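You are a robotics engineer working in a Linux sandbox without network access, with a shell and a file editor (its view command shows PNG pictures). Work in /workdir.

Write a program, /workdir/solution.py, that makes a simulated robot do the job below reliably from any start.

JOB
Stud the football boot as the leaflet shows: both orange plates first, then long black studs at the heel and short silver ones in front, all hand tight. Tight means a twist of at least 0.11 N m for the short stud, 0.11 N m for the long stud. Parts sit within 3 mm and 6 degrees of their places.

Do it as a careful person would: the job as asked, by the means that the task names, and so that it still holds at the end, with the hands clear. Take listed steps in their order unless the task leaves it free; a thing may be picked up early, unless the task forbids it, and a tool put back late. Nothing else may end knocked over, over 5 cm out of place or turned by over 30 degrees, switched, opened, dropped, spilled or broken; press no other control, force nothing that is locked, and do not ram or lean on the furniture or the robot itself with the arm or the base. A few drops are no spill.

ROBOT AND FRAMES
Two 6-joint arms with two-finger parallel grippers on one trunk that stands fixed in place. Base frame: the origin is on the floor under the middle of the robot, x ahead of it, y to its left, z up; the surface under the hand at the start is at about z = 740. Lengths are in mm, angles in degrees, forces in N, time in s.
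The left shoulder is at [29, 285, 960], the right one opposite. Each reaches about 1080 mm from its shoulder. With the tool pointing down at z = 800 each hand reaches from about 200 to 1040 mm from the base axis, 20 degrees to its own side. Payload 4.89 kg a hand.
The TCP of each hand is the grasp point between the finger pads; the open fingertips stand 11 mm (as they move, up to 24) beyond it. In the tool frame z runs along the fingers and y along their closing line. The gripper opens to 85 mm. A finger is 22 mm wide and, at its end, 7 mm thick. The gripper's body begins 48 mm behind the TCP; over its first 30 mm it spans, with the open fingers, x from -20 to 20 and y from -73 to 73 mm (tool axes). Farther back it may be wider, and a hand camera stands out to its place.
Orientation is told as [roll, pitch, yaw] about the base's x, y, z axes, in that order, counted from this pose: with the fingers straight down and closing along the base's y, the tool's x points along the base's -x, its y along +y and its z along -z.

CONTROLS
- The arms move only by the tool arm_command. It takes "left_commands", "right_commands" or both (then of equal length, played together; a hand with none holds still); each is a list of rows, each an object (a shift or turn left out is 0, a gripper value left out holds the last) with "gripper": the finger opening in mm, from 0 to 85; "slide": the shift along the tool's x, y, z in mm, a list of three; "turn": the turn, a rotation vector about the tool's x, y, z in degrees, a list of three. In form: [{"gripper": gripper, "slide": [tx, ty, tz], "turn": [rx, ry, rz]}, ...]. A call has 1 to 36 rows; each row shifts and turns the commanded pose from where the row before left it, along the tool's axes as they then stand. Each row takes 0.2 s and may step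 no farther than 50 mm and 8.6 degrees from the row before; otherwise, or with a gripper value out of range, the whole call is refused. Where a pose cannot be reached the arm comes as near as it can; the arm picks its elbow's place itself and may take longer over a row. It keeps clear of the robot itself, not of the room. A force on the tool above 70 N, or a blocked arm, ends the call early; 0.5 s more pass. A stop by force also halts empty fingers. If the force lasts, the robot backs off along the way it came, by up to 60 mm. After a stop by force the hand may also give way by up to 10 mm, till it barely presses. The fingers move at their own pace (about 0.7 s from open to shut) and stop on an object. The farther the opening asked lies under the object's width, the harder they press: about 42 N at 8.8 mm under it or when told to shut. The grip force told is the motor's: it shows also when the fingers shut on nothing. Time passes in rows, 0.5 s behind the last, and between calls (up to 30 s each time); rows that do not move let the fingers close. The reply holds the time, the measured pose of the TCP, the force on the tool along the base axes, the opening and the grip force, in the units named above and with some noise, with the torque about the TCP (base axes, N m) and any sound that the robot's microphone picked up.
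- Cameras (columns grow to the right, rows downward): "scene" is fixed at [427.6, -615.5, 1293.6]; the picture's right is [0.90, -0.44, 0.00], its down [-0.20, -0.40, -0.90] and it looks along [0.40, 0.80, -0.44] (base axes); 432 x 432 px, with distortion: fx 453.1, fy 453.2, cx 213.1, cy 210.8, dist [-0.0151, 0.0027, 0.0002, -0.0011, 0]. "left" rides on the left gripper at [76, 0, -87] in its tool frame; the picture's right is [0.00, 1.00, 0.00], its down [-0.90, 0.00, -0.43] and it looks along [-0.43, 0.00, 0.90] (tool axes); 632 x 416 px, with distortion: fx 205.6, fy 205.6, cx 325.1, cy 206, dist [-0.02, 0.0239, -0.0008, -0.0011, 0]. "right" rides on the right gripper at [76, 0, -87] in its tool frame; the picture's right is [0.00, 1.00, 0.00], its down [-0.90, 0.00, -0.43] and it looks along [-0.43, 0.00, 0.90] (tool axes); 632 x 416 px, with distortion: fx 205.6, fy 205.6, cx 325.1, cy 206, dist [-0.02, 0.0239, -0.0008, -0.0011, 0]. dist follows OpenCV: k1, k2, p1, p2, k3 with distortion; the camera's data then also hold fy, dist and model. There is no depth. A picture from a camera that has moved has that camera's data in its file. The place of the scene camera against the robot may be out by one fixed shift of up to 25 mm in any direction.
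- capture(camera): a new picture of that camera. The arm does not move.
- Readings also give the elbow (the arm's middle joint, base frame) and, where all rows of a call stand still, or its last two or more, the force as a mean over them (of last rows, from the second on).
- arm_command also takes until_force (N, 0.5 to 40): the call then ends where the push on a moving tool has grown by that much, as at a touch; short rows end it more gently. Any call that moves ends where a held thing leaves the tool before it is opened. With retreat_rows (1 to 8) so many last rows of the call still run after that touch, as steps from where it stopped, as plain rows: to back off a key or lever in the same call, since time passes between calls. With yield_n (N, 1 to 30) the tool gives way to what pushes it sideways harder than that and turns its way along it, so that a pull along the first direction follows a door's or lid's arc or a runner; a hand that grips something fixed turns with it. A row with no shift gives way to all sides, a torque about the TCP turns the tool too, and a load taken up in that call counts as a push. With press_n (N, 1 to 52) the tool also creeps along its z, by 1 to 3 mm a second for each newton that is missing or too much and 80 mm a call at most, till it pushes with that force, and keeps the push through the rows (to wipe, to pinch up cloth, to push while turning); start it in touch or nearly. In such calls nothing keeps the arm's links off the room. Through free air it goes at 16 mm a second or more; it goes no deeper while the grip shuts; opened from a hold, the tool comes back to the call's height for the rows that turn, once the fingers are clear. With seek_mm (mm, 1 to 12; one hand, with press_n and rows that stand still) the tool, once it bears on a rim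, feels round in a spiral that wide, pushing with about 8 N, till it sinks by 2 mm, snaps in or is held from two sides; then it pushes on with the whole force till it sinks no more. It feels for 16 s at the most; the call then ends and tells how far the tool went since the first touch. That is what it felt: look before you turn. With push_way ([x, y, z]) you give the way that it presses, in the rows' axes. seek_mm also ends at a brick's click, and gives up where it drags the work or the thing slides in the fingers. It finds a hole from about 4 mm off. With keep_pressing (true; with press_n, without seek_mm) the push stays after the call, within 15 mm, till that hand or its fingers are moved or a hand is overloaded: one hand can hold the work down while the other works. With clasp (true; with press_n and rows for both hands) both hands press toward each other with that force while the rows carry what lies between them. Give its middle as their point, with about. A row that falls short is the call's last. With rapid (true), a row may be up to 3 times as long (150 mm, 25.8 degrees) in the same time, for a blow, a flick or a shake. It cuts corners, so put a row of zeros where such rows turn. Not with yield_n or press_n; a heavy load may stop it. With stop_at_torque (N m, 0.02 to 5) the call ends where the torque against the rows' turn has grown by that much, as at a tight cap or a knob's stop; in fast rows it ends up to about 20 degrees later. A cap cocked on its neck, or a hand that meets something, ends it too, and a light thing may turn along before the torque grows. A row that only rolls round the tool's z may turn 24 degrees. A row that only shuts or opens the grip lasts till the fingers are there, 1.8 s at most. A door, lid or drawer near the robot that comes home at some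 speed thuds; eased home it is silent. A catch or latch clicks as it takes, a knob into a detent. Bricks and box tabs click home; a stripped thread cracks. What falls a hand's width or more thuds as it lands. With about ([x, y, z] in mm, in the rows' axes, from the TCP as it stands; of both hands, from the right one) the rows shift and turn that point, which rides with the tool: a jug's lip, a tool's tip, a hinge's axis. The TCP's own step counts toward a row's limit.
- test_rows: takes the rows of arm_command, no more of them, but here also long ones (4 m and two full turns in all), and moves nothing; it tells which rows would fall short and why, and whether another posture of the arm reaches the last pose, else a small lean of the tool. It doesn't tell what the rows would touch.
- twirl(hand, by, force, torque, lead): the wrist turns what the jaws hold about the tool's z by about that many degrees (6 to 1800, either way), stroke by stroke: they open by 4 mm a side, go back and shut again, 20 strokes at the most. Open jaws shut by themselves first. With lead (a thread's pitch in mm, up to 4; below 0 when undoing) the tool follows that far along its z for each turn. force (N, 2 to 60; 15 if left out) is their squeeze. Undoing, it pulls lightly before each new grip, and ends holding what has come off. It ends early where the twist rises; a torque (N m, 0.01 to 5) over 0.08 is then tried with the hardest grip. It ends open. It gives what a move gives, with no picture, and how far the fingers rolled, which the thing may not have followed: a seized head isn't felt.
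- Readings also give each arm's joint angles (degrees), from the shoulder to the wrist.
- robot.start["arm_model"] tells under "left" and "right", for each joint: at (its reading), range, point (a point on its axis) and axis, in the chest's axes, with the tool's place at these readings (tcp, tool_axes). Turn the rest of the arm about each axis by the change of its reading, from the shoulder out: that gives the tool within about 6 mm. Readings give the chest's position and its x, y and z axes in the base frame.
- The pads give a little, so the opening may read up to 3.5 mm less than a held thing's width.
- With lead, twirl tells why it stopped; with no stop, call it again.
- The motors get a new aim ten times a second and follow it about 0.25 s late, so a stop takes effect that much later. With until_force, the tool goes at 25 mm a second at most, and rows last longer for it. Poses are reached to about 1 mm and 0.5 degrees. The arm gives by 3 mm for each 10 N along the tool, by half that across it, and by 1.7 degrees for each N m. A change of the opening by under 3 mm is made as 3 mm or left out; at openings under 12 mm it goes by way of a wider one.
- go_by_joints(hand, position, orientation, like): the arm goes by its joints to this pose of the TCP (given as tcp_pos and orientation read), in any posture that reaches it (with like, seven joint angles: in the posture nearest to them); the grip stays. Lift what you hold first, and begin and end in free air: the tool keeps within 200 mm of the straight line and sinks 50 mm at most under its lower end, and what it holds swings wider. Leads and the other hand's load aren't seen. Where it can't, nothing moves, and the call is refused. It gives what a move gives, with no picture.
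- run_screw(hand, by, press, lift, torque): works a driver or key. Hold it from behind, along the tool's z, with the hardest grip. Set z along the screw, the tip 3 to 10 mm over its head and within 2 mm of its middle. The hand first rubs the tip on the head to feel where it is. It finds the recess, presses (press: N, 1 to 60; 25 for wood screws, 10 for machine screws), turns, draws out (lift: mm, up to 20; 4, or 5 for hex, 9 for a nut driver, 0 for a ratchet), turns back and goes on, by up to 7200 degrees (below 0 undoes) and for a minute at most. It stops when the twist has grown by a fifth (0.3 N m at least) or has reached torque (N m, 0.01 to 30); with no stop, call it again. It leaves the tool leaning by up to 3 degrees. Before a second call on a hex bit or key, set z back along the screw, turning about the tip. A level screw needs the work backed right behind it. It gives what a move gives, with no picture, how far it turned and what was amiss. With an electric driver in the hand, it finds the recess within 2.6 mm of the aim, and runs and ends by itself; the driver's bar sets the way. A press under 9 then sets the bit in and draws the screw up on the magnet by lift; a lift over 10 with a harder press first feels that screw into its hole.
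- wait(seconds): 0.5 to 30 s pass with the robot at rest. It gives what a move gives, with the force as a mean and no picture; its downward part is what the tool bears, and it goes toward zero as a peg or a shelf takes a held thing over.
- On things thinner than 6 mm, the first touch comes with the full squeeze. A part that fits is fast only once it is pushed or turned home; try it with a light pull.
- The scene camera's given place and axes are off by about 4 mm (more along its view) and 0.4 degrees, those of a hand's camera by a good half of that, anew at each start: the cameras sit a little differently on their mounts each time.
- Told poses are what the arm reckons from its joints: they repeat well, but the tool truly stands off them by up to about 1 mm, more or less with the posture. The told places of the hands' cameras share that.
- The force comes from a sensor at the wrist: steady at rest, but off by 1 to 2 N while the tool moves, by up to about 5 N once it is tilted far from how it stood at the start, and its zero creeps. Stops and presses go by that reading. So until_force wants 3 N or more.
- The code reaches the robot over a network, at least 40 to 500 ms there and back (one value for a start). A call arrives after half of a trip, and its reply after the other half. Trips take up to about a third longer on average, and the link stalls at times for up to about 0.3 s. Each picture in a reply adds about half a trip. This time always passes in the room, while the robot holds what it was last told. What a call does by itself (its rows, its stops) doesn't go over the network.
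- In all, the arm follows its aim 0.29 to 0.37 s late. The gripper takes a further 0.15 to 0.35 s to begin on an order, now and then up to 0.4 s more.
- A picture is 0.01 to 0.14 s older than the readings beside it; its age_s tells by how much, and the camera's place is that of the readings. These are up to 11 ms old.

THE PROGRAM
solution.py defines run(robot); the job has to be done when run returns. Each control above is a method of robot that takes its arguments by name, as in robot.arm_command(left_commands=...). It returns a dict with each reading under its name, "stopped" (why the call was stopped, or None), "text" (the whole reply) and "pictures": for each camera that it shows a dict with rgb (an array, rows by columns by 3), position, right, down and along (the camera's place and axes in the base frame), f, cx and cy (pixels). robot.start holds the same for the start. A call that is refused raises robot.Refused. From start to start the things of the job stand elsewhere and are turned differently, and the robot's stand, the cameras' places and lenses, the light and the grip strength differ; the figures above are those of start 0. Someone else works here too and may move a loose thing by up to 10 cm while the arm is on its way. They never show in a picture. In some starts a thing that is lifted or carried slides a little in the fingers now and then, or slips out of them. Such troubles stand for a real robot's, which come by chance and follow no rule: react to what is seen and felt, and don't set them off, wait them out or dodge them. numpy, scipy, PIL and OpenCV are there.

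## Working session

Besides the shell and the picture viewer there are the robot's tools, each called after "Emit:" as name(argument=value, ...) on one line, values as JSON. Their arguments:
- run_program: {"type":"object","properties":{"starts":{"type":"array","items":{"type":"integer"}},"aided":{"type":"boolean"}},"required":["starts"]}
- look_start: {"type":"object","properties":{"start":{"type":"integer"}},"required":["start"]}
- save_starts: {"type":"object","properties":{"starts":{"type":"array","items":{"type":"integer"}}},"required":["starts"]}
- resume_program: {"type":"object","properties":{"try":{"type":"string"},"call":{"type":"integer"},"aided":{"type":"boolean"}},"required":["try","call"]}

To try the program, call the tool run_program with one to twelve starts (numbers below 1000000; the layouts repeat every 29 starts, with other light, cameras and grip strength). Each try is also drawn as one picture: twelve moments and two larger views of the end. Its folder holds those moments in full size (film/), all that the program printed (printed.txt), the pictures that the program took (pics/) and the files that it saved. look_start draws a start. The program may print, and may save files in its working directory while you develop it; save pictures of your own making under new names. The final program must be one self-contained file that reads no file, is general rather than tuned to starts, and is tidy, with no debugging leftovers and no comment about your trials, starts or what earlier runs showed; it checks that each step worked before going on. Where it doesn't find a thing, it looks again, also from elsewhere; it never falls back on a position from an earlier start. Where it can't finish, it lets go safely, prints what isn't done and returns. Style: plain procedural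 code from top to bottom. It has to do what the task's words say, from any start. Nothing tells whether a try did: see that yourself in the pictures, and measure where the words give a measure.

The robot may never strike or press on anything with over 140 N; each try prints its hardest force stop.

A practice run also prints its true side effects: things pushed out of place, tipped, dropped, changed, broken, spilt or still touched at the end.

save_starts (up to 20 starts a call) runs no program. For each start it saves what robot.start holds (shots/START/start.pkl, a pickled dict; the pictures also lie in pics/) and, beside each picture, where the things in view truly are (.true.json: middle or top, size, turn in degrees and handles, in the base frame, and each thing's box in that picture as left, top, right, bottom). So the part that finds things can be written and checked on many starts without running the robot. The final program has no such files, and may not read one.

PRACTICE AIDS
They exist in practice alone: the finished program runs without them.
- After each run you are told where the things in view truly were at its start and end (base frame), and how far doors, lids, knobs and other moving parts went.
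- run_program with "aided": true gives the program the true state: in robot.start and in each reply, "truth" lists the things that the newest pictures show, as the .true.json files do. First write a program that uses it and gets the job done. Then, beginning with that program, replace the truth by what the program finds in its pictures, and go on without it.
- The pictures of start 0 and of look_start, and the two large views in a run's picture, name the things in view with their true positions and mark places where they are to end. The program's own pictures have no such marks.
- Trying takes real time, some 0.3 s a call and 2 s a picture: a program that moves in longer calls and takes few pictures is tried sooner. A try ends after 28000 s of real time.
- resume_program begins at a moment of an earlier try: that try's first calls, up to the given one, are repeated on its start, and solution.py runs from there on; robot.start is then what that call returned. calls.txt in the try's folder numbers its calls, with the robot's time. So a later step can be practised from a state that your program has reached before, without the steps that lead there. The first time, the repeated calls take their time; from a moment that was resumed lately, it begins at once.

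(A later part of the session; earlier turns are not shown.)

```bash
cd /workdir; ls; wc -l src/*; cat mkf.sh mkh.sh; cat dev/brief.sh
```

```text
dev
mk.sh
mkf.sh
mkh.sh
mkr.sh
pics
runs
shots
solution.py
src
start0
v
  119 src/10_head.py
  390 src/20_motion.py
  169 src/30_vision.py
   82 src/35_plates_seen.py
  132 src/40_studs_seen.py
  145 src/50_search.py
  180 src/60_handling.py
  169 src/65_plates.py
  286 src/70_studs.py
   61 src/90_run.py
 1733 total
#!/bin/bash
# final build: the sources without log lines
cd /workdir
python3 - <<'PY'
import glob, re, ast
parts = []
for f in sorted(glob.glob("src/*.py")):
    text = "".join(l for l in open(f) if not re.match(r"\s*log\(", l))
    parts.append(text.strip("\n"))
text = "\n\n\n".join(parts) + "\n"
ast.parse(text)
open("solution.py", "w").write(text)
print(len(text.split("\n")), "lines")
for n, l in enumerate(text.split("\n"), 1):
    if len(l) > 120: print("long", n, len(l), l.strip()[:70])
    if re.search(r"\br1\(|\blog\(\"", l): print("dev", n, l)
PY
python3 dev/unused.py solution.py
#!/bin/bash
# resume build without a saved state: mkh.sh bx by "done list" "last seen" stop_after
cd /workdir; cat src/*.py dev/log.py > solution.py
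cat >> solution.py <<P
def run(robot):
    import pickle, base64, zlib
    arms = pickle.loads(base64.b64decode("$(python3 -c "
import pickle,base64
s=pickle.load(open('shots/0/start.pkl','rb')); print(base64.b64encode(pickle.dumps({k:s[k] for k in ('arm_model','chest position')})).decode())")"))
    STATE.update(robot=Logged(robot), reply=robot.start, aim={}, aim_axes={}, mount={}, boots={}, hold=None,
                 way_out={hand: [] for hand in HANDS}, done=$3, turned={}, studs=[], no_stud=[], failed={hand: [] for hand in HANDS},
                 arms={hand: arm_sizes(arms, hand) for hand in HANDS})
    STATE["turned"] = {n: THREAD_TURN for n in STATE["done"] if n not in PLATE_ORDER}
    b = np.array([$1, $2, 0, -90, 0.]); note_boot(b); STATE["boots"] = {h: b for h in HANDS}
    for hand in HANDS: take_measured_as_aim(hand)
    for hand in HANDS:
        park(hand); play(hand, [85.0]); calibrate_camera(hand, STATE["robot"].capture(camera=hand)["pictures"][hand])
    global persist, LIMIT
    LIMIT = STATE["reply"]["t"] + ${5:-700}
    _persist = persist
    def persist(what, step, *a):
        if a and a[0] in STATE["done"]: STATE["done"].remove(a[0]); return True
        if len(STATE["done"]) >= ${4:-99}: raise Enough()
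        return _persist(what, step, *a)
    try:
        do_steps()
        for hand in HANDS: park(hand)
    except Enough:
        print("dev limit")
    log("END")
P
python3 -c "import ast;ast.parse(open('solution.py').read())"
#!/bin/bash
grep -v "^#.* n[0-9]*  \[" runs/$1/log.txt | grep -v "capture\|spots\|12.0}.*g [0-9. ]*$" | cut -c1-${2:-200} | head -${3:-70}
```

```bash
cd /workdir; cat src/10_head* src/20_motion* src/60_handling*
```

```text
"""Stud a football boot: forefoot plate, heel plate, four short studs, two long studs.

Lengths are in mm and angles in degrees, in the robot's base frame. A hand's pose is
[x, y, z, yaw, lean]: the TCP, the heading of the hand (its camera is behind it), and
how far the fingers point forward from straight down. The closing line is always level.
"""
import itertools

import cv2
import numpy as np
from scipy.ndimage import map_coordinates
from scipy.spatial import KDTree
from scipy.spatial.transform import Rotation

HANDS = ("left", "right")
UP = np.array([0.0, 0.0, 1.0])
DOWN_AXES = np.diag([-1.0, 1.0, -1.0])

# Heights of the table, of the stand's foot, of the tops of the wooden boards and of the sole.
TABLE, STAND, BOARD, SOLE = 740.0, 752.0, 760.0, 890.0
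PLATE_THICKNESS = 5.0
MOUTH = SOLE + PLATE_THICKNESS
TRAVEL = 965.0
HOVER = 28.0
WRIST_RADIUS = 72.0

# The boot in its own frame: x toward the toe, from the middle of the forefoot sockets.
SOCKETS = np.array([[-144, -18], [-144, 22], [-29, -27], [-29, 27], [29, -26], [29, 20]], float)
# Bolts and the collar of the stand, which shine like studs.
BOLTS = np.array([[-160, -35], [-160, 35], [-20, -35], [-20, 35], [-124, -16]], float)
# Rows of x, the sole's two edges, and the height of the boot's lowest point.
BOOT_SHAPE = np.array([[-187, -6, 8, 812], [-180, -24, 24, 803], [-165, -38, 34, 800],
                       [-140, -46, 37, 800], [-70, -45, 37, 800], [-35, -50, 44, 808],
                       [10, -52, 52, 820], [40, -46, 51, 829], [65, -32, 42, 838],
                       [80, -16, 28, 852], [88, 0, 10, 864]], float)

# Where the table ends on the robot's side of the boot, and where the leaflet stands on the other.
TABLE_FRONT, TABLE_BACK = -300.0, 166.0

# The two walls of the corner in which the boot stands: the heading toward each, and its distance.
WALLS = np.array([[45, 393], [135, 467]], float)

# The open stretch of table before the boot, and places round the boot from which the table is searched.
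OPEN_TABLE = np.array([[-60, -170, TABLE]])
LOOKOUTS = np.array([[170, -60], [-310, -60], [-60, -190], [200, 60], [-280, 60], [330, -130], [-60, 20]], float)

# The plates' outlines and holes, about their middles.
FOREFOOT = np.array([[-45, -31.8], [-36.3, -40.5], [32.5, -38.8], [45, -26.5],
                     [45, 24.5], [35, 34.8], [-36.3, 42.8], [-45, 34]])
HEEL = np.array([[-33, -12], [-18.5, -22], [18.5, -22], [33, -12], [33, 12], [18.5, 22], [-18.5, 22], [-33, 12]])
FOREFOOT_HOLES, HEEL_HOLES = SOCKETS[2:] + [0, 1.5], np.array([[-20, 0], [20, 0]], float)
QUARTER_TURN = np.array([[0, -1], [1, 0]])
RIB_HEIGHT, SIDE_GRIP, TIPPING_TURN = 11.0, 24.0, 105.0

# The plates in each way that they can be gripped, with the fingers closing along y on the origin:
# their shape, the height that the fingertips stay above, and their place and yaws on the boot.
PLATE_ORDER = ("forefoot", "heel")
PLATES = {
    "forefoot": {"outline": FOREFOOT, "holes": FOREFOOT_HOLES, "ledge": 5.8, "place": [0, -1.5], "yaws": [0]},
    "forefoot crosswise": {"outline": FOREFOOT @ QUARTER_TURN, "holes": FOREFOOT_HOLES @ QUARTER_TURN,
                           "ledge": 5.8, "place": [0, -1.5], "yaws": [90]},
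    "forefoot upside down": {"outline": FOREFOOT[::-1] * [1, -1] - [SIDE_GRIP, 2],
                             "holes": FOREFOOT_HOLES * [1, -1] - [SIDE_GRIP, 2], "ledge": -8.0},
    "heel": {"outline": HEEL, "holes": HEEL_HOLES, "ledge": 0.0, "place": [-144, 2], "yaws": [90, 270]},
    "heel crosswise": {"outline": HEEL @ QUARTER_TURN, "holes": HEEL_HOLES @ QUARTER_TURN,
                       "ledge": 0.0, "place": [-144, 2], "yaws": [0, 180]}}
PLATE_LEANS = (0, 8, -8, 16, -16, 24, -24)
DRAWING_LEANS = (0, 15, -15, 30, -30, 40, -45, -56)

# How wide each part is where it is gripped, and how far the fingers open for it.
WIDTH = {"forefoot": 10.0, "forefoot crosswise": 26.0, "forefoot upside down": 76.0,
         "heel": 44.0, "heel crosswise": 66.0, "short": 18.0, "long": 18.0}
OPENING = {"forefoot": 32.0, "forefoot crosswise": 46.0, "forefoot upside down": 85.0,
           "heel": 62.0, "heel crosswise": 82.0, "short": 32.0, "long": 32.0}

# The studs: which go where, their length above the flange's underside, their thread, and the
# ways they can rest, as tilts: standing, leaning on the flange, lying, and head down.
STUD_ORDER = [(2, "short"), (3, "short"), (4, "short"), (5, "short"), (0, "long"), (1, "long")]
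STUD_LENGTH = {"short": 15.0, "long": 20.0}
THREAD_LENGTH, THREAD_PITCH, THREAD_TURN = 4.0, 0.8, 1540.0
STANDING, LEANING, LYING, HEAD_DOWN = 0.0, 27.0, 98.0, 180.0
RESTING_TILTS = {"short": (STANDING, LEANING, LYING, 114.0, 149.0, HEAD_DOWN),
                 "long": (STANDING, LEANING, LYING, HEAD_DOWN)}

# The hand's turns from its arm's heading, and its leans, among which a hold on a stud is sought.
COARSE_GRID = np.arange(-165, 166, 15.0), range(-56, 41, 8)
FINE_GRID = np.arange(-165, 166, 5.0), range(-60, 43, 3)

# The fingers as a rake: their opening, and how far ahead of their middle the finger is that pushes.
RAKES = ((40.0, -23.5), (85.0, -46.0), (0.0, 0.0), (85.0, 46.0))

# Twists in N m: a stud is snug, tight with a margin, or too stiff to go on by pinching.
SNUG, TIGHT, STIFF = 0.08, 0.13, 0.2
STROKE_OPENING = 23.5

# How hard the fingertips press on a stud's top, in N; leaning ones bear on it with an edge only.
UPRIGHT_PRESS, LEANING_PRESS = 45.0, 51.0

# How hard they press on a plate to draw it along the table, in N.
DRAWING_PRESS = 9.0

# Sideways offsets to try when a part does not go home at once.
NUDGES = np.array([[0, 0], [1, 0], [-1, 0], [0, 1], [0, -1], [1, 1], [-1, -1], [1, -1], [-1, 1]], float)

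# Size and enlargement of the patch of a picture in which a stud is measured.
PATCH, ZOOM = 360, 3

# What the steps share: the robot, its last reply, and what has been seen and done so far.
STATE = {}


class Trouble(Exception):
    """A step did not go as planned; the message says how."""


class Missing(Trouble):
    """A search from every lookout did not find a thing."""


# ---------------------------------------------------------------- geometry

def unit(v):
    return v / np.linalg.norm(v, axis=-1, keepdims=True)


def heading(angle):
    """Level unit vector(s) at this angle from the base's x."""
    angle = np.radians(angle)
    return np.stack([np.cos(angle), np.sin(angle), 0 * angle], -1)


def bearing(v):
    return np.degrees(np.arctan2(v[1], v[0]))


def wrap(angle, middle=0.0):
    return (angle - middle + 180.0) % 360.0 - 180.0 + middle


def upright(yaw, lean):
    """Unit vector(s) that point up from a thing with this yaw and lean."""
    lean = np.radians(lean)[..., None]
    return np.cos(lean) * UP - np.sin(lean) * heading(yaw)


def placed(points, poses):
    """Points of a thing's own frame in the base frame, for one pose of the thing or many."""
    poses = np.asarray(poses, float)[..., None, :]
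    yaw, lean = poses[..., 3], poses[..., 4]
    return (poses[..., :3] + points[..., :1] * upright(yaw, lean - 90)
            + points[..., 1:2] * heading(yaw + 90) + points[..., 2:] * upright(yaw, lean))


def at_height(points, z):
    return np.column_stack([points, np.full(len(points), z)])


def circle(radius, count):
    return radius * heading(np.arange(count) * 360.0 / count)


def axes_of(pose):
    return Rotation.from_euler("yz", [-pose[4], pose[3]], degrees=True).as_matrix() @ DOWN_AXES


def shifted(pose, shift):
    return np.concatenate([pose[:3] + shift, pose[3:]])


def holding(point, yaw, lean, offset):
    """The hand's pose at which a point with this offset in the tool frame lies here."""
    pose = np.append(point, [yaw, lean])
    return shifted(pose, -axes_of(pose) @ offset)


def flipped(pose):
    """The pose turned by half a turn about its own upright."""
    return pose * [1, 1, 1, 1, -1] + [0, 0, 0, 180, 0]


def distance(a, b):
    """Level distance of two places."""
    return np.hypot(a[0] - b[0], a[1] - b[1])


def climb(score, start, steps, reach=1, halvings=5):
    """Maximise a score that takes many rows of parameters, on ever finer grids."""
    best, steps = np.array(start, float), np.array(steps, float)
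    while halvings:
        grid = itertools.product(*[range(-reach, reach + 1) if step else [0] for step in steps])
        tried = best + np.array(list(grid)) * steps
        scores, reach = score(tried), 1
        if scores.max() > scores[len(scores) // 2] + 1e-4:
            best = tried[scores.argmax()]
        else:
            steps, halvings = steps / 2, halvings - 1
    return best, scores.max()


# ---------------------------------------------------------------- the arms

def arm_sizes(start, hand):
    """Shoulder, side offset and link lengths of an arm, from the robot's own model."""
    model = start["arm_model"][hand]
    point, across = np.array(model["point"]), np.array(model["axis"][1])
    links = np.diff(point[[1, 3, 4]], axis=0)
    links -= np.outer(links @ across, across)
    return {"shoulder": point[0] + start["chest position"],
            "offset": (point[6] - point[0]) @ across,
            "length": np.linalg.norm(links, axis=1).sum(),
            "wrist": np.linalg.norm(point[6] - point[5] - ((point[6] - point[5]) @ model["axis"][6])
                                    * np.array(model["axis"][6])),
            "hand": abs((model["tcp"] - point[5]) @ model["axis"][6])}


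def posture(hand, pose):
    """Stretch left in the arm, roll of the last joint, the arm's heading, and its wrist joints."""
    arm, axes = STATE["arms"][hand], axes_of(pose)
    wrist = pose[:3] - arm["hand"] * axes[:, 2]
    away = (wrist - arm["shoulder"])[:2]
    ahead = bearing(away) - np.degrees(np.arcsin(arm["offset"] / max(np.hypot(*away), 200.0)))
    side = heading(ahead + 90)
    outward = unit(np.cross(axes[:, 2], side))
    inner = wrist - arm["wrist"] * outward
    stretch = inner - arm["shoulder"]
    roll = np.degrees(np.arctan2(-axes[:, 1] @ outward, -axes[:, 0] @ outward))
    return {"slack": arm["length"] - np.hypot(stretch @ heading(ahead), stretch[2]),
            "roll": wrap(roll, pose[3] - ahead), "ahead": ahead,
            "joints": np.array([wrist, inner, inner - arm["offset"] * side])}


def ahead_at(hand, point):
    """The yaw at which the hand points along its arm, above this point."""
    return posture(hand, np.array([point[0], point[1], TRAVEL, 0, 0]))["ahead"]


def reachable(hand, pose, slack=8.0):
    found = posture(hand, pose)
    return found["slack"] >= slack and abs(found["roll"]) <= 168


def wall_gaps(points):
    """How far the nearest of these points is from each wall."""
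    return STATE["wall_distances"] - (points @ STATE["wall_normals"].T).max(0)


def within_reach(hand, pose):
    """The pose, drawn in as far as the arm's length and the walls ask."""
    for _ in range(4):
        found = posture(hand, pose)
        pose = shifted(pose, -max(0.0, 7.0 - found["slack"]) * heading(found["ahead"])
                       - np.maximum(0.0, WRIST_RADIUS + 6 - wall_gaps(found["joints"])) @ STATE["wall_normals"])
    return pose


# ---------------------------------------------------------------- moving

def reading(hand, name):
    return np.array(STATE["reply"][hand + "_" + name], float)


def measured_axes(hand):
    return Rotation.from_euler("xyz", reading(hand, "orientation"), degrees=True).as_matrix() @ DOWN_AXES


def aim(hand):
    return STATE["aim"][hand].copy()


def measured_pose(hand):
    axes, place = measured_axes(hand), reading(hand, "tcp_pos")
    yaw = wrap(bearing(axes[:, 1]) - 90, ahead_at(hand, place))
    return np.append(place, [yaw, np.degrees(np.arctan2(axes[:, 2] @ heading(yaw), -axes[2, 2]))])


def take_measured_as_aim(hand):
    STATE["aim"][hand], STATE["aim_axes"][hand] = measured_pose(hand), measured_axes(hand)


def off_aim(hand):
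    """How far the hand is from its aim: the shift in mm, or twice the turn in degrees."""
    turn = Rotation.from_matrix(STATE["aim_axes"][hand].T @ measured_axes(hand)).magnitude()
    return max(np.linalg.norm(reading(hand, "tcp_pos") - aim(hand)[:3]), 2 * np.degrees(turn))


def between(start, end, step, turn):
    """Evenly spaced poses from after start to end."""
    count = max(np.linalg.norm(end[:3] - start[:3]) / step, np.hypot(*(end - start)[3:]) / turn, 1)
    return list(np.linspace(start, end, int(np.ceil(count)) + 1)[1:])


def along(poses, step=45.0, turn=8.0):
    return [pose for start, end in zip(poses, poses[1:]) for pose in between(start, end, step, turn)]


def play(hand, steps, **options):
    """Run steps that are poses or finger openings. Returns why a call was stopped, if one was."""
    for first in range(0, len(steps), 36):
        poses, axes, rows = [aim(hand)], STATE["aim_axes"][hand], []
        for step in steps[first:first + 36]:
            if np.ndim(step) == 0:
                rows.append({"gripper": float(step)})
                continue
            slide = (step[:3] - poses[-1][:3]) @ axes
            turn = Rotation.from_matrix(axes.T @ axes_of(step)).as_rotvec(degrees=True)
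            rows.append({"slide": slide.round(4).tolist(), "turn": turn.round(4).tolist()})
            poses, axes = poses + [step], axes_of(step)
        try:
            STATE["reply"] = STATE["robot"].arm_command(**{hand + "_commands": rows}, **options)
        except STATE["robot"].Refused as refusal:
            raise Trouble("the robot refused a move (%s)" % refusal) from None
        STATE["aim"][hand], STATE["aim_axes"][hand] = poses[-1], axes
        stopped = STATE["reply"]["stopped"]
        if stopped and len(poses) > 1:
            passed = np.array(along(poses, 0.2, 0.2))
            pose = passed[np.linalg.norm(passed - measured_pose(hand), axis=1).argmin()]
            STATE["aim"][hand], STATE["aim_axes"][hand] = pose, axes_of(pose)
        if off_aim(hand) > 20:
            stopped = stopped or "the arm fell short"
        if off_aim(hand) > 7:
            take_measured_as_aim(hand)
        if aim(hand)[2] > TRAVEL - 2:
            STATE["way_out"][hand] = []
        if stopped:
            return stopped
    return None


def move(hand, *poses, step=45.0, opening=None, **options):
    """Go through free air in straight lines, and come to rest at the last pose."""
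    if off_aim(hand) > 1.5:
        take_measured_as_aim(hand)
    first = [] if opening is None else [opening]
    stopped = play(hand, first + along([aim(hand), *poses], step) + [poses[-1]], **options)
    if stopped:
        raise Trouble(stopped)


def arrive(hand, pose):
    """Go a short way to a pose, and correct what the arm missed."""
    move(hand, pose, step=15)
    miss = pose[:3] - reading(hand, "tcp_pos")
    if np.hypot(*miss[:2]) > 0.8:
        play(hand, [shifted(pose, 0.8 * miss)] * 2)
        STATE["aim"][hand] = pose


def feel(hand, shift, force=4.0):
    """Move slowly by this shift; True if something was touched on the way."""
    return bool(play(hand, along([aim(hand), shifted(aim(hand), shift)], 2.0), until_force=force))
< truncated lines 351-360 >
...reach(hand, shifted(pose, max(0.0, TRAVEL - pose[2]) * UP))


def travel(hand, way, opening=None):
    """Leave by the way the hand came, cross over and come down along this way.
    Among the things on the table the hand goes slowly, and stops at a touch."""
    make_way_for(hand)
    rise(hand, aloft(hand, way[0]), opening=opening)
    STATE["way_out"][hand] = way[::-1]
    poses = along([aim(hand), *way], 25)
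    low = [pose for pose in poses if pose[2] < min(way[-1][2] + 30, BOARD + 80)]
    move(hand, *poses[:len(poses) - len(low)])
    if low:
        move(hand, *low, until_force=12.0)


def rise(hand, *poses, opening=None):
    way = [aim(hand)] + [pose for pose in STATE["way_out"][hand] if pose[2] > aim(hand)[2] + 2]
    way.append(aloft(hand, way[-1]))
    move(hand, *along(way, 25), *[within_reach(hand, pose) for pose in along([way[-1], *poses], 40, 7.9)])
    if opening is not None and abs(reading(hand, "finger_gap") - opening) > 3:
        play(hand, [opening])


def rest_pose(hand):
    return np.append(STATE["arms"][hand]["shoulder"] * [1, 1.3, 1] + [360, 0, 190], [0, 0])


def park(hand):
    if np.linalg.norm(aim(hand) - rest_pose(hand)) > 20:
        rise(hand, rest_pose(hand))


def make_way_for(hand):
    park(HANDS[hand == "left"])


# ---------------------------------------------------------------- keeping clear

def fingertip(opening):
    """How far the fingertips stand beyond the TCP; they swing on links 57 mm long."""
    return np.sqrt(57.15 ** 2 - (opening / 2 - 5.5) ** 2) - 32.85


def hand_boxes(opening):
    """Boxes (low and high corner) round the hand's half with y > 0, in the tool frame."""
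    y, tip = opening / 2, fingertip(opening)
    return np.array([[[-11, y, tip - 38], [11, y + 7, tip]],
                     [[-9, y, tip - 45], [9, y + 12.5, tip - 7]],
                     [[-14, y, tip - 62], [14, y + 34, tip - 42]],
                     [[-20, y - 4, tip - 78], [20, min(y + 45, 73), tip - 62]],
                     [[-20, 0, -88], [20, min(y + 53, 73), -48]],
                     [[-36, 0, -290], [36, 22, -98]],
                     [[-22, 0, -290], [22, 40, -88]],
                     [[-31, 0, -290], [31, 31, -98]],
                     [[-56, 0, -123], [-28, 16, -83]],
                     [[64, 0, -118], [90, 22, -82]],
                     [[40, 0, -125], [101, 22, -98]]], float)


def box_corners(boxes):
    return np.stack([boxes[:, pick, [0, 1, 2]] for pick in itertools.product((0, 1), repeat=3)], 1)


def box_gaps(axes, place, boxes, cloud):
    """How far each of the hand's boxes is from each point of a cloud that lies near the hand."""
    local = (cloud - place) @ axes
    local[:, 1] = np.abs(local[:, 1])
    local = local[(np.abs(local[:, 0]) < 130) & (local[:, 1] < 105) & (local[:, 2] < 55)]
    return np.linalg.norm(np.maximum(np.maximum(boxes[:, :1] - local, local - boxes[:, 1:]), 0), axis=2)


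def clearance(hand, pose, opening, cloud):
    """Distance of the hand and wrist from the table, the walls and a cloud of points.
    The fingers, whose place is known best, are allowed 5 mm closer than the rest."""
    axes, boxes = axes_of(pose), hand_boxes(opening)
    credit = np.where(np.arange(len(boxes)) < 2, 5.0, 0.0)
    to_cloud = box_gaps(axes, pose[:3], boxes, cloud).min(1, initial=99.0)
    corners = box_corners(boxes)
    to_table = (corners @ axes[2]).min(1) + pose[2] - TABLE
    inside = np.where(to_cloud > 0, 1.0, 0.0)
    joints = posture(hand, pose)["joints"]
    to_wrist = min(np.linalg.norm(cloud - joints[:, None], axis=2).min(), joints[:, 2].min() - TABLE,
                   *wall_gaps(joints))
    to_walls = wall_gaps(pose[:3] + np.vstack([*corners, *(corners * [1, -1, 1])]) @ axes.T) - 10
    return min(*(np.minimum(to_cloud, to_table) + credit * inside), to_wrist - WRIST_RADIUS, *to_walls)


def on_boot(points):
    return placed(np.array(points, float), STATE["boot"])


def boot_points():
    """Points on the boot's surface, in its own frame."""
    points = []
    for x in np.arange(BOOT_SHAPE[0, 0], BOOT_SHAPE[-1, 0] + 1, 5.5):
        near, far, low = (np.interp(x, BOOT_SHAPE[:, 0], BOOT_SHAPE[:, k]) for k in (1, 2, 3))
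        for angle in np.radians(np.arange(0, 181, 12)):
            points.append([x, (near + far + (far - near) * np.cos(angle)) / 2,
                           SOLE - 15 - (SOLE - 15 - low) * np.sqrt(abs(np.sin(angle)))])
        points += [[x, y, SOLE] for y in np.linspace(near, far, 9)]
    return points


def stud_cloud(place, length=20.0):
    return place + np.vstack([circle(9.5, 12) + UP, circle(8.7, 12) + 9 * UP, circle(6.5, 8) + length * UP])


def fixed_cloud():
    """Points on the boot with what has been fitted to it, on its stand, and on the leaflet behind it."""
    points = boot_points()
    points += [[x, y, STAND] for x in range(-172, 3, 12) for y in range(-52, 53, 13)]
    points += [p + [-105, 0, z] for p in circle(26, 12) for z in range(755, 805, 12)]
    points += [[x, 170 + 0.8 * z, TABLE + z] for x in range(-270, 200, 20) for z in range(20, 280, 20)]
    points += [[x, 170 + 0.8 * z, TABLE + z] for x in range(-270, 200, 7) for z in (1, 7, 14)]
    for name in PLATE_ORDER:
        if name in STATE["done"]:
            points += list(placed(plate_edges(name)[0], [*PLATES[name]["place"], MOUTH, PLATES[name]["yaws"][0], 0]))
    if "forefoot" in STATE["done"]:
        points += [[x, y, MOUTH + z] for x in np.linspace(-13, 13, 7) for y in (-6.5, 3.5) for z in (3, 7, 11)]
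    for number, kind in STUD_ORDER:
        if number in STATE["done"]:
            points += list(stud_cloud(np.append(SOCKETS[number], MOUTH), STUD_LENGTH[kind]))
    return on_boot(points)


def is_clear(hand, pose, opening, cloud):
    return reachable(hand, pose) and clearance(hand, pose, opening, cloud) >= 5.5


def lane_is_clear(hand, pose, shift, opening, cloud):
    return all(is_clear(hand, shifted(pose, share * shift), opening, cloud) for share in (0, 1, 1 / 3, 2 / 3))


def has_failed(hand, pose):
    """Whether this hand has run into trouble on its way to much the same pose."""
    return any(np.linalg.norm((pose - failed) * [1, 1, 1, 0.6, 1]) < 12 for failed in STATE["failed"][hand])


def way_in(hand, pose, opening, cloud):
    """Poses from aloft down to a little before this pose along which the hand stays clear, or None."""
    if has_failed(hand, pose) or not is_clear(hand, pose, opening, cloud):
        return None
    forward = axes_of(pose)[:, 2]
    for back in (0, 50, 110, 180) if pose[4] else (0,):
        entry = within_reach(hand, shifted(pose, -(HOVER + back) * forward))
        way = [aloft(hand, entry), entry, within_reach(hand, shifted(pose, -HOVER * forward))]
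        if all(clearance(hand, passed, opening, cloud) >= 5.5 for passed in along(way + [pose], 14)):
            return way
    return None


# ---------------------------------------------------------------- taking and putting down
# A hold tells which hand has which part: the part's origin in the tool frame, the hand's
# lean less the part's, and whether the part points the opposite way to the hand.

def hold_of(hand, name, pose, part):
    reverse = abs(wrap(part[3] - pose[3])) > 90
    return {"hand": hand, "name": name, "reverse": reverse,
            "offset": ((part[:3] - pose[:3]) @ axes_of(pose)) * [1, 0, 1],
            "angle": wrap(pose[4] - (flipped(part) if reverse else part)[4])}


def held_pose(hold):
    """Where the held part is now."""
    pose = measured_pose(hold["hand"])
    part = shifted(pose, measured_axes(hold["hand"]) @ hold["offset"]) - [0, 0, 0, 0, hold["angle"]]
    return flipped(part) if hold["reverse"] else part


def carrying(hold, part):
    """The hand's pose at which the held part has this pose."""
    part = flipped(part) if hold["reverse"] else part
    yaw = wrap(part[3], ahead_at(hold["hand"], part))
    return holding(part[:3], yaw, wrap(part[4] + hold["angle"]), hold["offset"])


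def pad_offset(name, across, *placings):
    """Where a point of a part lies in the tool frame when the pads reach as far over it as they may.
    Each placing is the hand's lean and the point's height above the lowest that a finger may come."""
    beyond = [(11 * abs(np.sin(lean)) - across * np.sin(lean) - height) / np.cos(lean)
              for lean, height in ((np.radians(lean), height) for lean, height in placings)]
    return np.array([across, 0, fingertip(WIDTH[name]) + max(-5.0, *beyond)])


def grips(hand, name):
    return abs(reading(hand, "finger_gap") - WIDTH[name]) < 5.5


def refit(view, name, part, partly_hidden):
    """A resting part's pose, measured afresh near where it should be, or None if it is not there."""
    if name in PLATES:
        pose, quality = locate_plate(view, name, part, 3.5)
        log("   refit", name, r1(pose - part, 2), r1(quality, 2))
        return pose if quality > 0.11 else None
    score, pose = fit_stud([view], name, stud_middle(name, part), part[4:], 4.5, 0, part[3:4])[0]
    log("   refit", name, r1(pose - part), r1(score), partly_hidden)
    if score > 20:
        return pose
    return part if partly_hidden and score > 8 else None


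def take(hold, part, squeezed, way, cloud):
    """Come along the way, see that the part is still there, and grip it.
    The part's second pose is the one that the closing fingers will turn it to."""
    hand, name = hold["hand"], hold["name"]
    STATE["failed"][hand].append(carrying(hold, squeezed))
    travel(hand, way, OPENING[name])
    view = look(hand)
    seen = refit(view, name, part, not in_sight(view["position"], part[:3], cloud))
    if seen is None or distance(seen, part) > 7:
        raise Trouble("it is no longer where it was seen")
    seen = squeezed + seen - part
    pose = carrying(hold, np.append(seen[:4], squeezed[4]))
    forward = axes_of(pose)[:, 2]
    move(hand, shifted(pose, -16 * forward), step=10)
    if feel(hand, 16 * forward):
        if np.linalg.norm(aim(hand) - pose) > 7:
            raise Trouble("the fingers met something on their way to it")
        move(hand, shifted(aim(hand), (fingertip(OPENING[name]) - fingertip(WIDTH[name]) - 0.5) * forward))
    play(hand, [0.0])
    if not grips(hand, name):
        raise Trouble("the fingers missed it")
    STATE["failed"][hand].pop()
    STATE["hold"] = hold_of(hand, name, measured_pose(hand), seen)


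def lift(hand):
    move(hand, shifted(aim(hand), 10 * UP), step=5)


def let_go(hand, opening):
    play(hand, [opening])
    STATE["hold"] = None
    take_measured_as_aim(hand)


def free_places(view):
    """Places on the bare table that a view shows and both hands reach, the handiest first."""
    red = blur(view["rgb"][..., 0], 1.0)
    plain = np.abs(np.log((red + 6) / (cv2.medianBlur(red.clip(0, 255).astype(np.uint8), 41) + 6.0))) < 0.33
    bare, points = from_above(view, (sum(tints(view)) < 0.2) * plain * past_boot(view), TABLE, 3.0)
    bare[:, 0] = 0
    room = 3.0 * cv2.distanceTransform((bare > 0.5).astype(np.uint8), cv2.DIST_L2, 5)
    places = [point for point in points[::8, ::8][room[::8, ::8] > 62]
              if all(distance(point, stud) > 62 for stud in STATE["studs"])
              and all(reachable(hand, np.append(point + 30 * UP, [ahead_at(hand, point), 0]), 15) for hand in HANDS)]
    return sorted(places, key=lambda place: distance(place, on_boot(OPEN_TABLE)[0]))[:25]


def staging_tilt(angle):
    """The most upright tilt at which a stud held at this angle can be put down, and the hand's lean for it."""
    for rest in (STANDING, LEANING, LYING, HEAD_DOWN):
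        tilt = -rest if angle > 0 else rest
        lean = np.clip(wrap(tilt + angle), -40, 32)
        if abs(wrap(tilt + angle) - lean) <= {STANDING: 0, LEANING: 8, LYING: 30, HEAD_DOWN: 90}[rest]:
            return rest, lean


def way_to_rest(hold):
    """How to put a held part down: the hand's lean, the height of the part's origin, and the hand's turns
    from its arm's heading, the best first. An upside-down plate is stood on its rear edge to tip over along
    the table if the hand can turn that far, and otherwise laid so that a hand can come in low from the side."""
    name, angle, turns = hold["name"], hold["angle"], (0, 30, -30, 90, -90, 160, -160)
    if name == "forefoot upside down":
        turns = (90, -90, 60, -60, 120, -120)
        if angle < -35 and not hold["reverse"]:
            return angle + TIPPING_TURN, SIDE_GRIP + 44, turns + (30, -30)
        return angle, RIB_HEIGHT, turns
    if name in PLATES:
        return angle, 0.0, turns
    rest, lean = staging_tilt(angle)
    return lean, rest_height(name, rest), turns if lean >= angle else turns[::-1]


def table_views(hand):
    """The last overview, and after that a new picture of the open table."""
    yield STATE["overview"]
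    middle = on_boot(OPEN_TABLE)[0]
    travel(hand, [aloft(hand, np.append(middle, [ahead_at(hand, middle), 0]))])
    yield look(hand)


def set_down():
    """Put the held part on a free place of the table, from where either hand can take it.
    Where the fingers reach lower than the part, it is let go when they touch."""
    hold = STATE["hold"]
    hand, opening = hold["hand"], OPENING[hold["name"]]
    lean, height, turns = way_to_rest(hold)
    for view in table_views(hand):
        for gap, place in itertools.product((8, 20), free_places(view)):
            cloud = surroundings([view], place)
            for turn in turns:
                pose = holding(place + (height + gap) * UP, ahead_at(hand, place) + turn, lean, hold["offset"])
                way = is_clear(hand, pose, opening, cloud) and way_in(hand, shifted(pose, 10 * UP), opening, cloud)
                if way:
                    travel(hand, [within_reach(hand, shifted(way[0], height * UP)), *way, shifted(pose, 10 * UP)])
                    feel(hand, -(gap + 18) * UP)
                    let_go(hand, opening)
                    STATE["last_seen"] = place
                    rise(hand)
                    return
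    raise Trouble("there is no free place to put it down")


def lower_and_release():
    """Put down what is held: on a free place, or else right below. If it is gone, note where."""
    hand, name = STATE["hold"]["hand"], STATE["hold"]["name"]
    for put_down in (set_down, lambda: feel(hand, (TABLE - aim(hand)[2]) * UP)):
        play(hand, [0.0])
        if STATE["hold"] and reading(hand, "finger_gap") > 3:
            try:
                put_down()
                break
            except Trouble:
                take_measured_as_aim(hand)
    if STATE["hold"]:
        STATE["last_seen"] = aim(hand)[:3]
        let_go(hand, OPENING[name])


def withdraw():
    """After trouble: free the fingers and lift both hands clear."""
    if STATE["hold"]:
        lower_and_release()
    for hand in HANDS:
        if reading(hand, "grasp_force") > 5:
            let_go(hand, min(85.0, reading(hand, "finger_gap") + 7))
        if aim(hand)[2] < TRAVEL - 2:
            rise(hand)
```

```bash
cd /workdir; cat src/70_studs* src/90_run*
```

```text
# ---------------------------------------------------------------- fitting the studs

def socket_of(hand, number):
    return placed(at_height(SOCKETS[[number]], MOUTH), STATE["boots"][hand])[0]


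def turning_arc(hand, point, lean, offset, cloud):
    """The longest run of poses, in the sense that tightens, in which the hand can circle a point that
    has this offset in the tool frame. At its two ends there is also room to open the fingers."""
    yaws = ahead_at(hand, point) + np.linspace(164, -164, 43)
    poses = [holding(point, yaw, lean, offset) for yaw in yaws]
    runs = itertools.groupby(poses, lambda pose: is_clear(hand, pose, WIDTH["short"], cloud))
    arc = max([list(stretch) for clear, stretch in runs if clear], key=len, default=[])
    for end in (0, -1):
        while arc and clearance(hand, arc[end], STROKE_OPENING + 3, cloud) < 6.5:
            arc.pop(end)
    return arc


def span(arc):
    return arc[0][3] - arc[-1][3] if arc else 0.0


def middle_of(arc, count):
    return arc[max(0, (len(arc) - count) // 2):][:count]


def starting_arc(hold, number, cloud):
    """The arc through which the held stud can be turned on its socket."""
    if abs(hold["angle"]) > 27:
        return []
    point = socket_of(hold["hand"], number) + (THREAD_LENGTH - 0.5) * UP
    return turning_arc(hold["hand"], point, hold["angle"], hold["offset"], cloud)


def stud_holds(hand, kind, stud, ground, turns, leans):
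    """Ways to hold a resting stud, for its socket or only for putting it down elsewhere. Each has its
    cost, whether it is meant for the socket, the hand, its pose, and the stud's pose once it is squeezed."""
    axis = upright(*stud[3:])
    point, ahead = stud[:3] + 2 * axis, ahead_at(hand, stud)
    yaws = list(ahead + turns)
    if stud[4] % 180:
        yaws += [wrap(stud[3], ahead), wrap(stud[3] + 180, ahead)]
    for yaw, lean in itertools.product(yaws, leans):
        tilt = np.degrees(np.arctan2(-axis @ heading(yaw), axis[2]))
        askew, angle = np.degrees(np.arcsin(abs(axis @ heading(yaw + 90)))), wrap(lean - tilt)
        part = np.append(point - 2 * upright(yaw, tilt), [yaw, tilt])
        rest, put_lean = staging_tilt(angle)
        cost = (0.6 * abs(angle) + 0.4 * abs(lean) + 3 * max(0, abs(lean) - 32) + 2 * askew
                + 0.02 * abs(yaw - ahead) + 3 * (hand != STATE["overview"]["hand"]))
        uses = [(False, 75 + rest, [])] if askew < 50 else []
        if askew < 50 and rest <= LEANING:
            uses.append((False, 60 + rest, [(put_lean, 8.0 if rest else 4.8)]))
        if askew < 20 and abs(angle) <= 25:
            uses.append((True, 0, [(angle, 3.0)]))
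        for (direct, extra, put), across in itertools.product(uses, (0, 3.5, -3.5, 7, -7)):
            offset = pad_offset(kind, across, (lean, point[2] - ground - 1.7), *put)
            beyond = offset[2] - fingertip(WIDTH[kind])
            if beyond < (4 if abs(angle) < 35 else -2 - abs(lean) * askew / 350):
                yield (cost + extra + 3 * max(beyond, -4) + abs(across), direct, hand,
                       holding(point, yaw, lean, offset), part)


def plan_stud(kind, number, stud, ground, cloud, grid):
    """The best hold on a stud, the stud's pose in line with it, and the way there; or None."""
    choices = [choice for hand in HANDS for choice in stud_holds(hand, kind, stud, ground, *grid)]
    boot_cloud, spans = fixed_cloud(), {}
    for _, direct, hand, pose, part in sorted(choices, key=lambda choice: choice[0]):
        hold = hold_of(hand, kind, pose, part)
        key = (hand, round(hold["angle"] / 2), *hold["offset"].round())
        if spans.get(key, 360) < 90 and direct:
            continue
        way = way_in(hand, pose, OPENING[kind], cloud)
        if way and direct:
            spans[key] = span(starting_arc(hold, number, boot_cloud))
        if way and (not direct or spans[key] >= 90):
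            log("   plan", r1(_), direct, hand, r1(pose), r1(part), r1(hold["offset"]), r1(spans.get(key, 0)))
            return hold, part, way
    return None


def handiness(point, cloud):
    """In how many ways a hand could get at a stud that lay here."""
    tip = np.array([0, 0, fingertip(OPENING["short"])])
    return sum(is_clear(hand, holding(point, ahead_at(hand, point) + turn, lean, tip), OPENING["short"], cloud)
               for hand, turn, lean in itertools.product(HANDS, range(-165, 166, 30), (-50, -25, 0, 20, 40)))


def raking_shifts(point, ground, cloud):
    """The shifts that would take a stud past everything on the ground to a handier place, the best first."""
    kerbs = KDTree(cloud[(cloud[:, 2] > ground) & (cloud[:, 2] < ground + 22), :2])
    shifts = [shift for shift in circle(45, 16)
              if kerbs.query((point + np.outer([0.25, 0.5, 0.75, 1], shift))[:, :2])[0].min() > 8]
    gains = np.array([handiness(point + shift, cloud) + handiness(point + 2 * shift, cloud) / 4 for shift in shifts])
    return [shifts[k] for k in np.argsort(-gains) if gains[k] > handiness(point, cloud)]


def raking_poses(point, shift, height):
    """Poses in which a finger stands just behind a stud to push it by this shift, with its end this high above
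    the stud's middle. Each comes with its hand and the opening. Only shut fingers are thick enough to push edgewise."""
    run_ups = np.outer(np.arange(8, 30, 2), unit(shift))
    for skew, lean, (opening, finger), side, hand in itertools.product(
            sorted(range(-75, 91, 15), key=abs), sorted(range(-60, 41, 5), key=abs), RAKES, (1, -1), HANDS):
        if abs(skew) <= 45 or not opening:
            yaw, sine = wrap(bearing(shift) - 90 * side + skew, ahead_at(hand, point)), np.sin(np.radians(lean))
            tip = point + 9 * sine * heading(yaw) + (11 * abs(sine) + height) * UP
            pose = holding(tip, yaw, lean, np.array([0, side * finger, fingertip(opening)]))
            free = box_gaps(axes_of(pose), pose[:3], hand_boxes(opening), point + run_ups).min(0) > 11
            if free.any():
                yield hand, shifted(pose, -run_ups[free.argmax()]), opening


def rake_out(middle, ground, cloud):
    """Put a finger down beside a stud that no hand can grip, and sweep it to a handier place.
    The finger goes close over the ground, or else just high enough to pass over the stand's foot."""
    point = np.append(middle[:2], ground + 10)
    for height, shift in itertools.product((-8, 3.5), raking_shifts(point, ground, cloud)):
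        for hand, pose, opening in raking_poses(point, shift, height):
            way = lane_is_clear(hand, pose, shift, opening, cloud) and way_in(hand, pose, opening, cloud)
            way_out = way and way_in(hand, shifted(pose, shift), opening, cloud)
            if way_out:
                log("   rake", hand, r1(pose), r1(shift), opening, height)
                STATE["failed"][hand].append(pose)
                travel(hand, way, opening)
                feel(hand, pose[:3] - aim(hand)[:3])
                if np.linalg.norm(aim(hand) - pose) < 7 and not feel(hand, shift, 8.0):
                    STATE["way_out"][hand] = way_out[::-1]
                STATE["last_seen"] = point + shift
                return
    raise Trouble("neither hand can get at it")


def has_caught(hand):
    """Whether the held stud stays down when the hand pulls lightly."""
    pose, height = aim(hand), reading(hand, "tcp_pos")[2]
    play(hand, [shifted(pose, pull * UP) for pull in (2.0, 4.0, 4.0, 4.0)])
    log("   pull", r1(reading(hand, "ft_force")), r1(reading(hand, "tcp_pos")[2] - height, 2))
    return reading(hand, "tcp_pos")[2] - height < 1.5


def start_thread(number):
    """Set the held stud on its socket and turn it till the thread catches; False if the hand can't."""
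    hand, kind = STATE["hold"]["hand"], STATE["hold"]["name"]
    arc = middle_of(starting_arc(STATE["hold"], number, fixed_cloud()), 13)
    if span(arc) < 55:
        return False
    travel(hand, [shifted(arc[0], HOVER * UP)])
    for height, nudge in zip((24, 11, 11, 11, 11), NUDGES):
        above = np.append(1.8 * nudge, height)
        arrive(hand, shifted(arc[0], above))
        if not feel(hand, -(height + 7) * UP) or not grips(hand, kind) or aim(hand)[2] > arc[0][2] + 6:
            raise Trouble("it does not meet its socket")
        shift = aim(hand)[:3] - arc[0][:3] - 1.2 * UP
        log("   touch", r1(shift, 2))
        stopped = play(hand, [shifted(pose, shift) for pose in arc])
        STATE["turned"][number] = arc[0][3] - aim(hand)[3]
        if has_caught(hand) or not grips(hand, kind):
            log("   caught", STATE["turned"][number])
            let_go(hand, STROKE_OPENING + 3)
            return True
        move(hand, shifted(aim(hand), 8 * UP))
        del STATE["turned"][number]
        if stopped:
            raise Trouble(stopped)
        move(hand, *[shifted(pose, 11 * UP) for pose in arc[::-1]])
    raise Trouble("its thread does not catch")


def working_arc(number, height, offset_at, wanted):
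    """The hand and the arc for turning about a point above a socket: as upright as can be had, and as long
    as wanted. The point's offset in the tool frame is given as a function of the hand's lean."""
    cloud, choices = fixed_cloud(), []
    for lean in (0, 6, 12, 18, 24, 30):
        for hand in HANDS:
            arc = turning_arc(hand, socket_of(hand, number) + height * UP, lean, offset_at(lean), cloud)
            choices.append((min(span(arc), 2 * wanted) - 2 * lean + 20 * (aim(hand)[2] < TRAVEL), hand, arc))
        _, hand, arc = max(choices, key=lambda choice: choice[0] - 999 * (span(choice[2]) < 50))
        if span(arc) >= wanted:
            break
    if span(arc) < 50:
        raise Trouble("neither hand can turn it there")
    return hand, arc


def run_in(number, kind):
    """Turn a started stud in by its flange, stroke by stroke, till it is snug or its thread should be used up."""
    tip = fingertip(WIDTH[kind])
    hand, arc = working_arc(number, 6, lambda lean: np.array([min(lean, 6), 0, tip - 1.2 - lean / 20]), 150)
    travel(hand, [shifted(arc[0], 24 * UP)], STROKE_OPENING + 3)
    bumps = 0
    while bumps < 4 and len(arc) > 3:
        arrive(hand, shifted(arc[0], 10 * UP))
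        if feel(hand, -10 * UP, 5.0):
            move(hand, shifted(arc[0], 10 * UP))
            arc, bumps = arc[2:], bumps + 1
            continue
        play(hand, [0.0])
        if not grips(hand, kind):
            let_go(hand, STROKE_OPENING)
            break
        left = THREAD_TURN - STATE["turned"][number]
        stroke = [pose for pose in arc if arc[0][3] - pose[3] < left + 30]
        stroke = stroke[1:] if arc[0][4] else between(stroke[0], stroke[-1], 1, 23.5)
        last = left < span(arc) + 100
        limit = (SNUG if last else STIFF) + arc[0][4] / 200
        stopped = play(hand, stroke, stop_at_torque=limit) or not grips(hand, kind)
        let_go(hand, STROKE_OPENING)
        STATE["turned"][number] += arc[0][3] - aim(hand)[3]
        log("   turned", r1(STATE["turned"][number]), bool(stopped))
        if STATE["turned"][number] > THREAD_TURN - (100 if stopped else 0) or stopped and not last:
            break
        back = [shifted(pose, 10 * UP) for pose in [arc[0], *stroke][::-1] if pose[3] > aim(hand)[3] - 4]
        if play(hand, along([aim(hand), shifted(aim(hand), 10 * UP), back[0]], 10) + back[1:]):
            raise Trouble("the hand was held up on its way back")


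def twist_on(hand, point):
    """The torque in N m that the hand feels about an upright line through this point."""
    lever = (reading(hand, "tcp_pos") - point) / 1000
    return (reading(hand, "ft_torque") + np.cross(lever, reading(hand, "ft_force")))[2]


def press_home(number, kind):
    """Press the shut fingertips on a stud's top and turn it, which twists harder than a pinch can.
    Gives how far the stud stood above its seat, and the twist that it bore over the last steps."""
    hand, arc = working_arc(number, STUD_LENGTH[kind], lambda lean: np.array([9.0 * (lean > 0), 0, fingertip(0)]), 60)
    socket = socket_of(hand, number)
    arc = middle_of(arc, 8)
    travel(hand, [shifted(arc[0], 18 * UP)], 0)
    arrive(hand, shifted(arc[0], 10 * UP))
    idle = twist_on(hand, socket)
    touched = feel(hand, -17 * UP)
    proud = aim(hand)[2] - arc[0][2]
    if not touched or proud > THREAD_LENGTH + 1.5:
        del STATE["turned"][number]
        raise Trouble("it is not in its socket")
    steps, twists = along([shifted(pose, proud * UP) for pose in arc], 1, 2.7), []
    press = pressing(arc[0], LEANING_PRESS if arc[0][4] else UPRIGHT_PRESS)
    for rows in [[aim(hand)] * 4, steps[:-12]] + [steps[first:][:2] for first in range(-12, 0, 2)]:
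        if play(hand, rows, keep_pressing=True, **press):
            twists = [idle]
            break
        twists.append(twist_on(hand, socket))
    play(hand, along([aim(hand), shifted(aim(hand), 32 * UP)], 8))
    take_measured_as_aim(hand)
    log("   twists", r1(twists, 2), r1(idle, 3), r1(twist_on(hand, socket), 3), "proud", r1(proud, 2), "lean", arc[0][4])
    return proud, np.median(twists[-5:]) - (idle + twist_on(hand, socket)) / 2


def tighten(number, kind):
    """Turn a started stud in till it is down on its plate and bears the full twist."""
    for _ in range(6):
        run_in(number, kind)
        proud, twist = press_home(number, kind)
        log("   twist", r1(twist, 3), r1(STATE["turned"][number]))
        if proud < 1.6 and twist >= TIGHT:
            print("The %s stud in socket %d bears %.2f N m." % (kind, number + 1, twist))
            return True
        STATE["turned"][number] = THREAD_TURN - max(50 if twist > SNUG else 300, 360 * (proud - 1) / THREAD_PITCH)
    raise Trouble("it does not come tight")


def fit_stud_to_boot(number, kind):
    """One round of work on a stud; True once it is tight in its socket."""
    if number not in STATE["turned"]:
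        stud, ground, cloud = find_stud(kind)
        if stud[4] == STANDING and np.linalg.norm(stud[:3] - socket_of("left", number)) < 6:
            STATE["turned"][number] = 0.0
            return False
        plan = (plan_stud(kind, number, stud, ground, cloud, COARSE_GRID)
                or plan_stud(kind, number, stud, ground, cloud, FINE_GRID))
        if not plan:
            middle = stud_middle(kind, stud)
            STATE["no_stud"].append(middle)
            rake_out(middle, ground, cloud)
            STATE["no_stud"].pop()
            return False
        hold, part, way = plan
        take(hold, stud, part, way, cloud)
        lift(hold["hand"])
        if not start_thread(number):
            set_down()
            return False
    return tighten(number, kind)


# ---------------------------------------------------------------- the job

def begin(robot):
    STATE.clear()
    STATE.update(robot=robot, reply=robot.start, aim={}, aim_axes={}, mount={}, boots={}, hold=None,
                 way_out={hand: [] for hand in HANDS}, done=[], turned={}, studs=[], no_stud=[],
                 wall_normals=np.zeros((0, 3)), wall_distances=np.zeros(0),
                 arms={hand: arm_sizes(robot.start, hand) for hand in HANDS})
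    for hand in HANDS:
        take_measured_as_aim(hand)
        calibrate_camera(hand, robot.start["pictures"][hand])


def persist(what, step, *arguments):
    """Repeat a step till it tells that it is done, backing off after each trouble.
    It is given up after 18 rounds, or after three whole searches in vain."""
    STATE["failed"], searches = {hand: [] for hand in HANDS}, 0
    for _ in range(18):
        try:
            if step(*arguments):
                return True
        except Trouble as trouble:
            print("%s: %s." % (what, trouble))
            log("TROUBLE", what, trouble)
            searches += isinstance(trouble, Missing)
            try:
                withdraw()
            except Trouble as trouble:
                print("Backing off: %s." % trouble)
                log("TROUBLE backing off", trouble)
        if searches == 3:
            break
    return False


def do_steps():
    """Fit the plates, and once both are on, the studs."""
    studs_side, plates_side = on_boot(at_height(LOOKOUTS[:2], TABLE))
    for name in PLATE_ORDER:
        STATE["last_seen"] = plates_side
        if not persist("The %s plate" % name, fit_plate_to_boot, name):
            return
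        STATE["done"].append(name)
    for number, kind in STUD_ORDER:
        STATE["last_seen"] = studs_side
        if persist("The %s stud for socket %d" % (kind, number + 1), fit_stud_to_boot, number, kind):
            STATE["done"].append(number)


def run(robot):
    begin(robot)
    if persist("The boot", find_boot):
        do_steps()
    for hand in HANDS:
        persist("The %s hand" % hand, lambda: park(hand) or True)
    missing = ["the %s plate" % name for name in PLATE_ORDER if name not in STATE["done"]]
    missing += ["the %s stud in socket %d" % (kind, number + 1)
                for number, kind in STUD_ORDER if number not in STATE["done"]]
    print("Not done: %s." % ", ".join(missing) if missing else "Both plates are on and all six studs are tight.")
```

```bash
cd /workdir; cp -r src /tmp/src_b27; ./mkh.sh 836 -12.5 "['forefoot','heel',2,3,4]" 6 400; cat >> solution.py <<'P'
_plan_stud = plan_stud
_count = [0]
def plan_stud(*a):
    _count[0] += 1
    return None if _count[0] <= 2 else _plan_stud(*a)
P
sed -n 415,430p runs/042_start179/calls.txt | cut -c1-160
```

```text
415 894.8 s arm_command
416 898.7 s arm_command
417 899.6 s arm_command
418 900.6 s arm_command
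419 902.2 s arm_command
420 904.1 s arm_command
421 906.2 s arm_command
422 908.0 s arm_command
423 909.2 s arm_command
424 909.4 s capture
425 913.3 s arm_command
426 914.9 s arm_command
427 917.1 s arm_command
428 920.2 s arm_command
429 920.3 s capture
430 924.8 s arm_command
```

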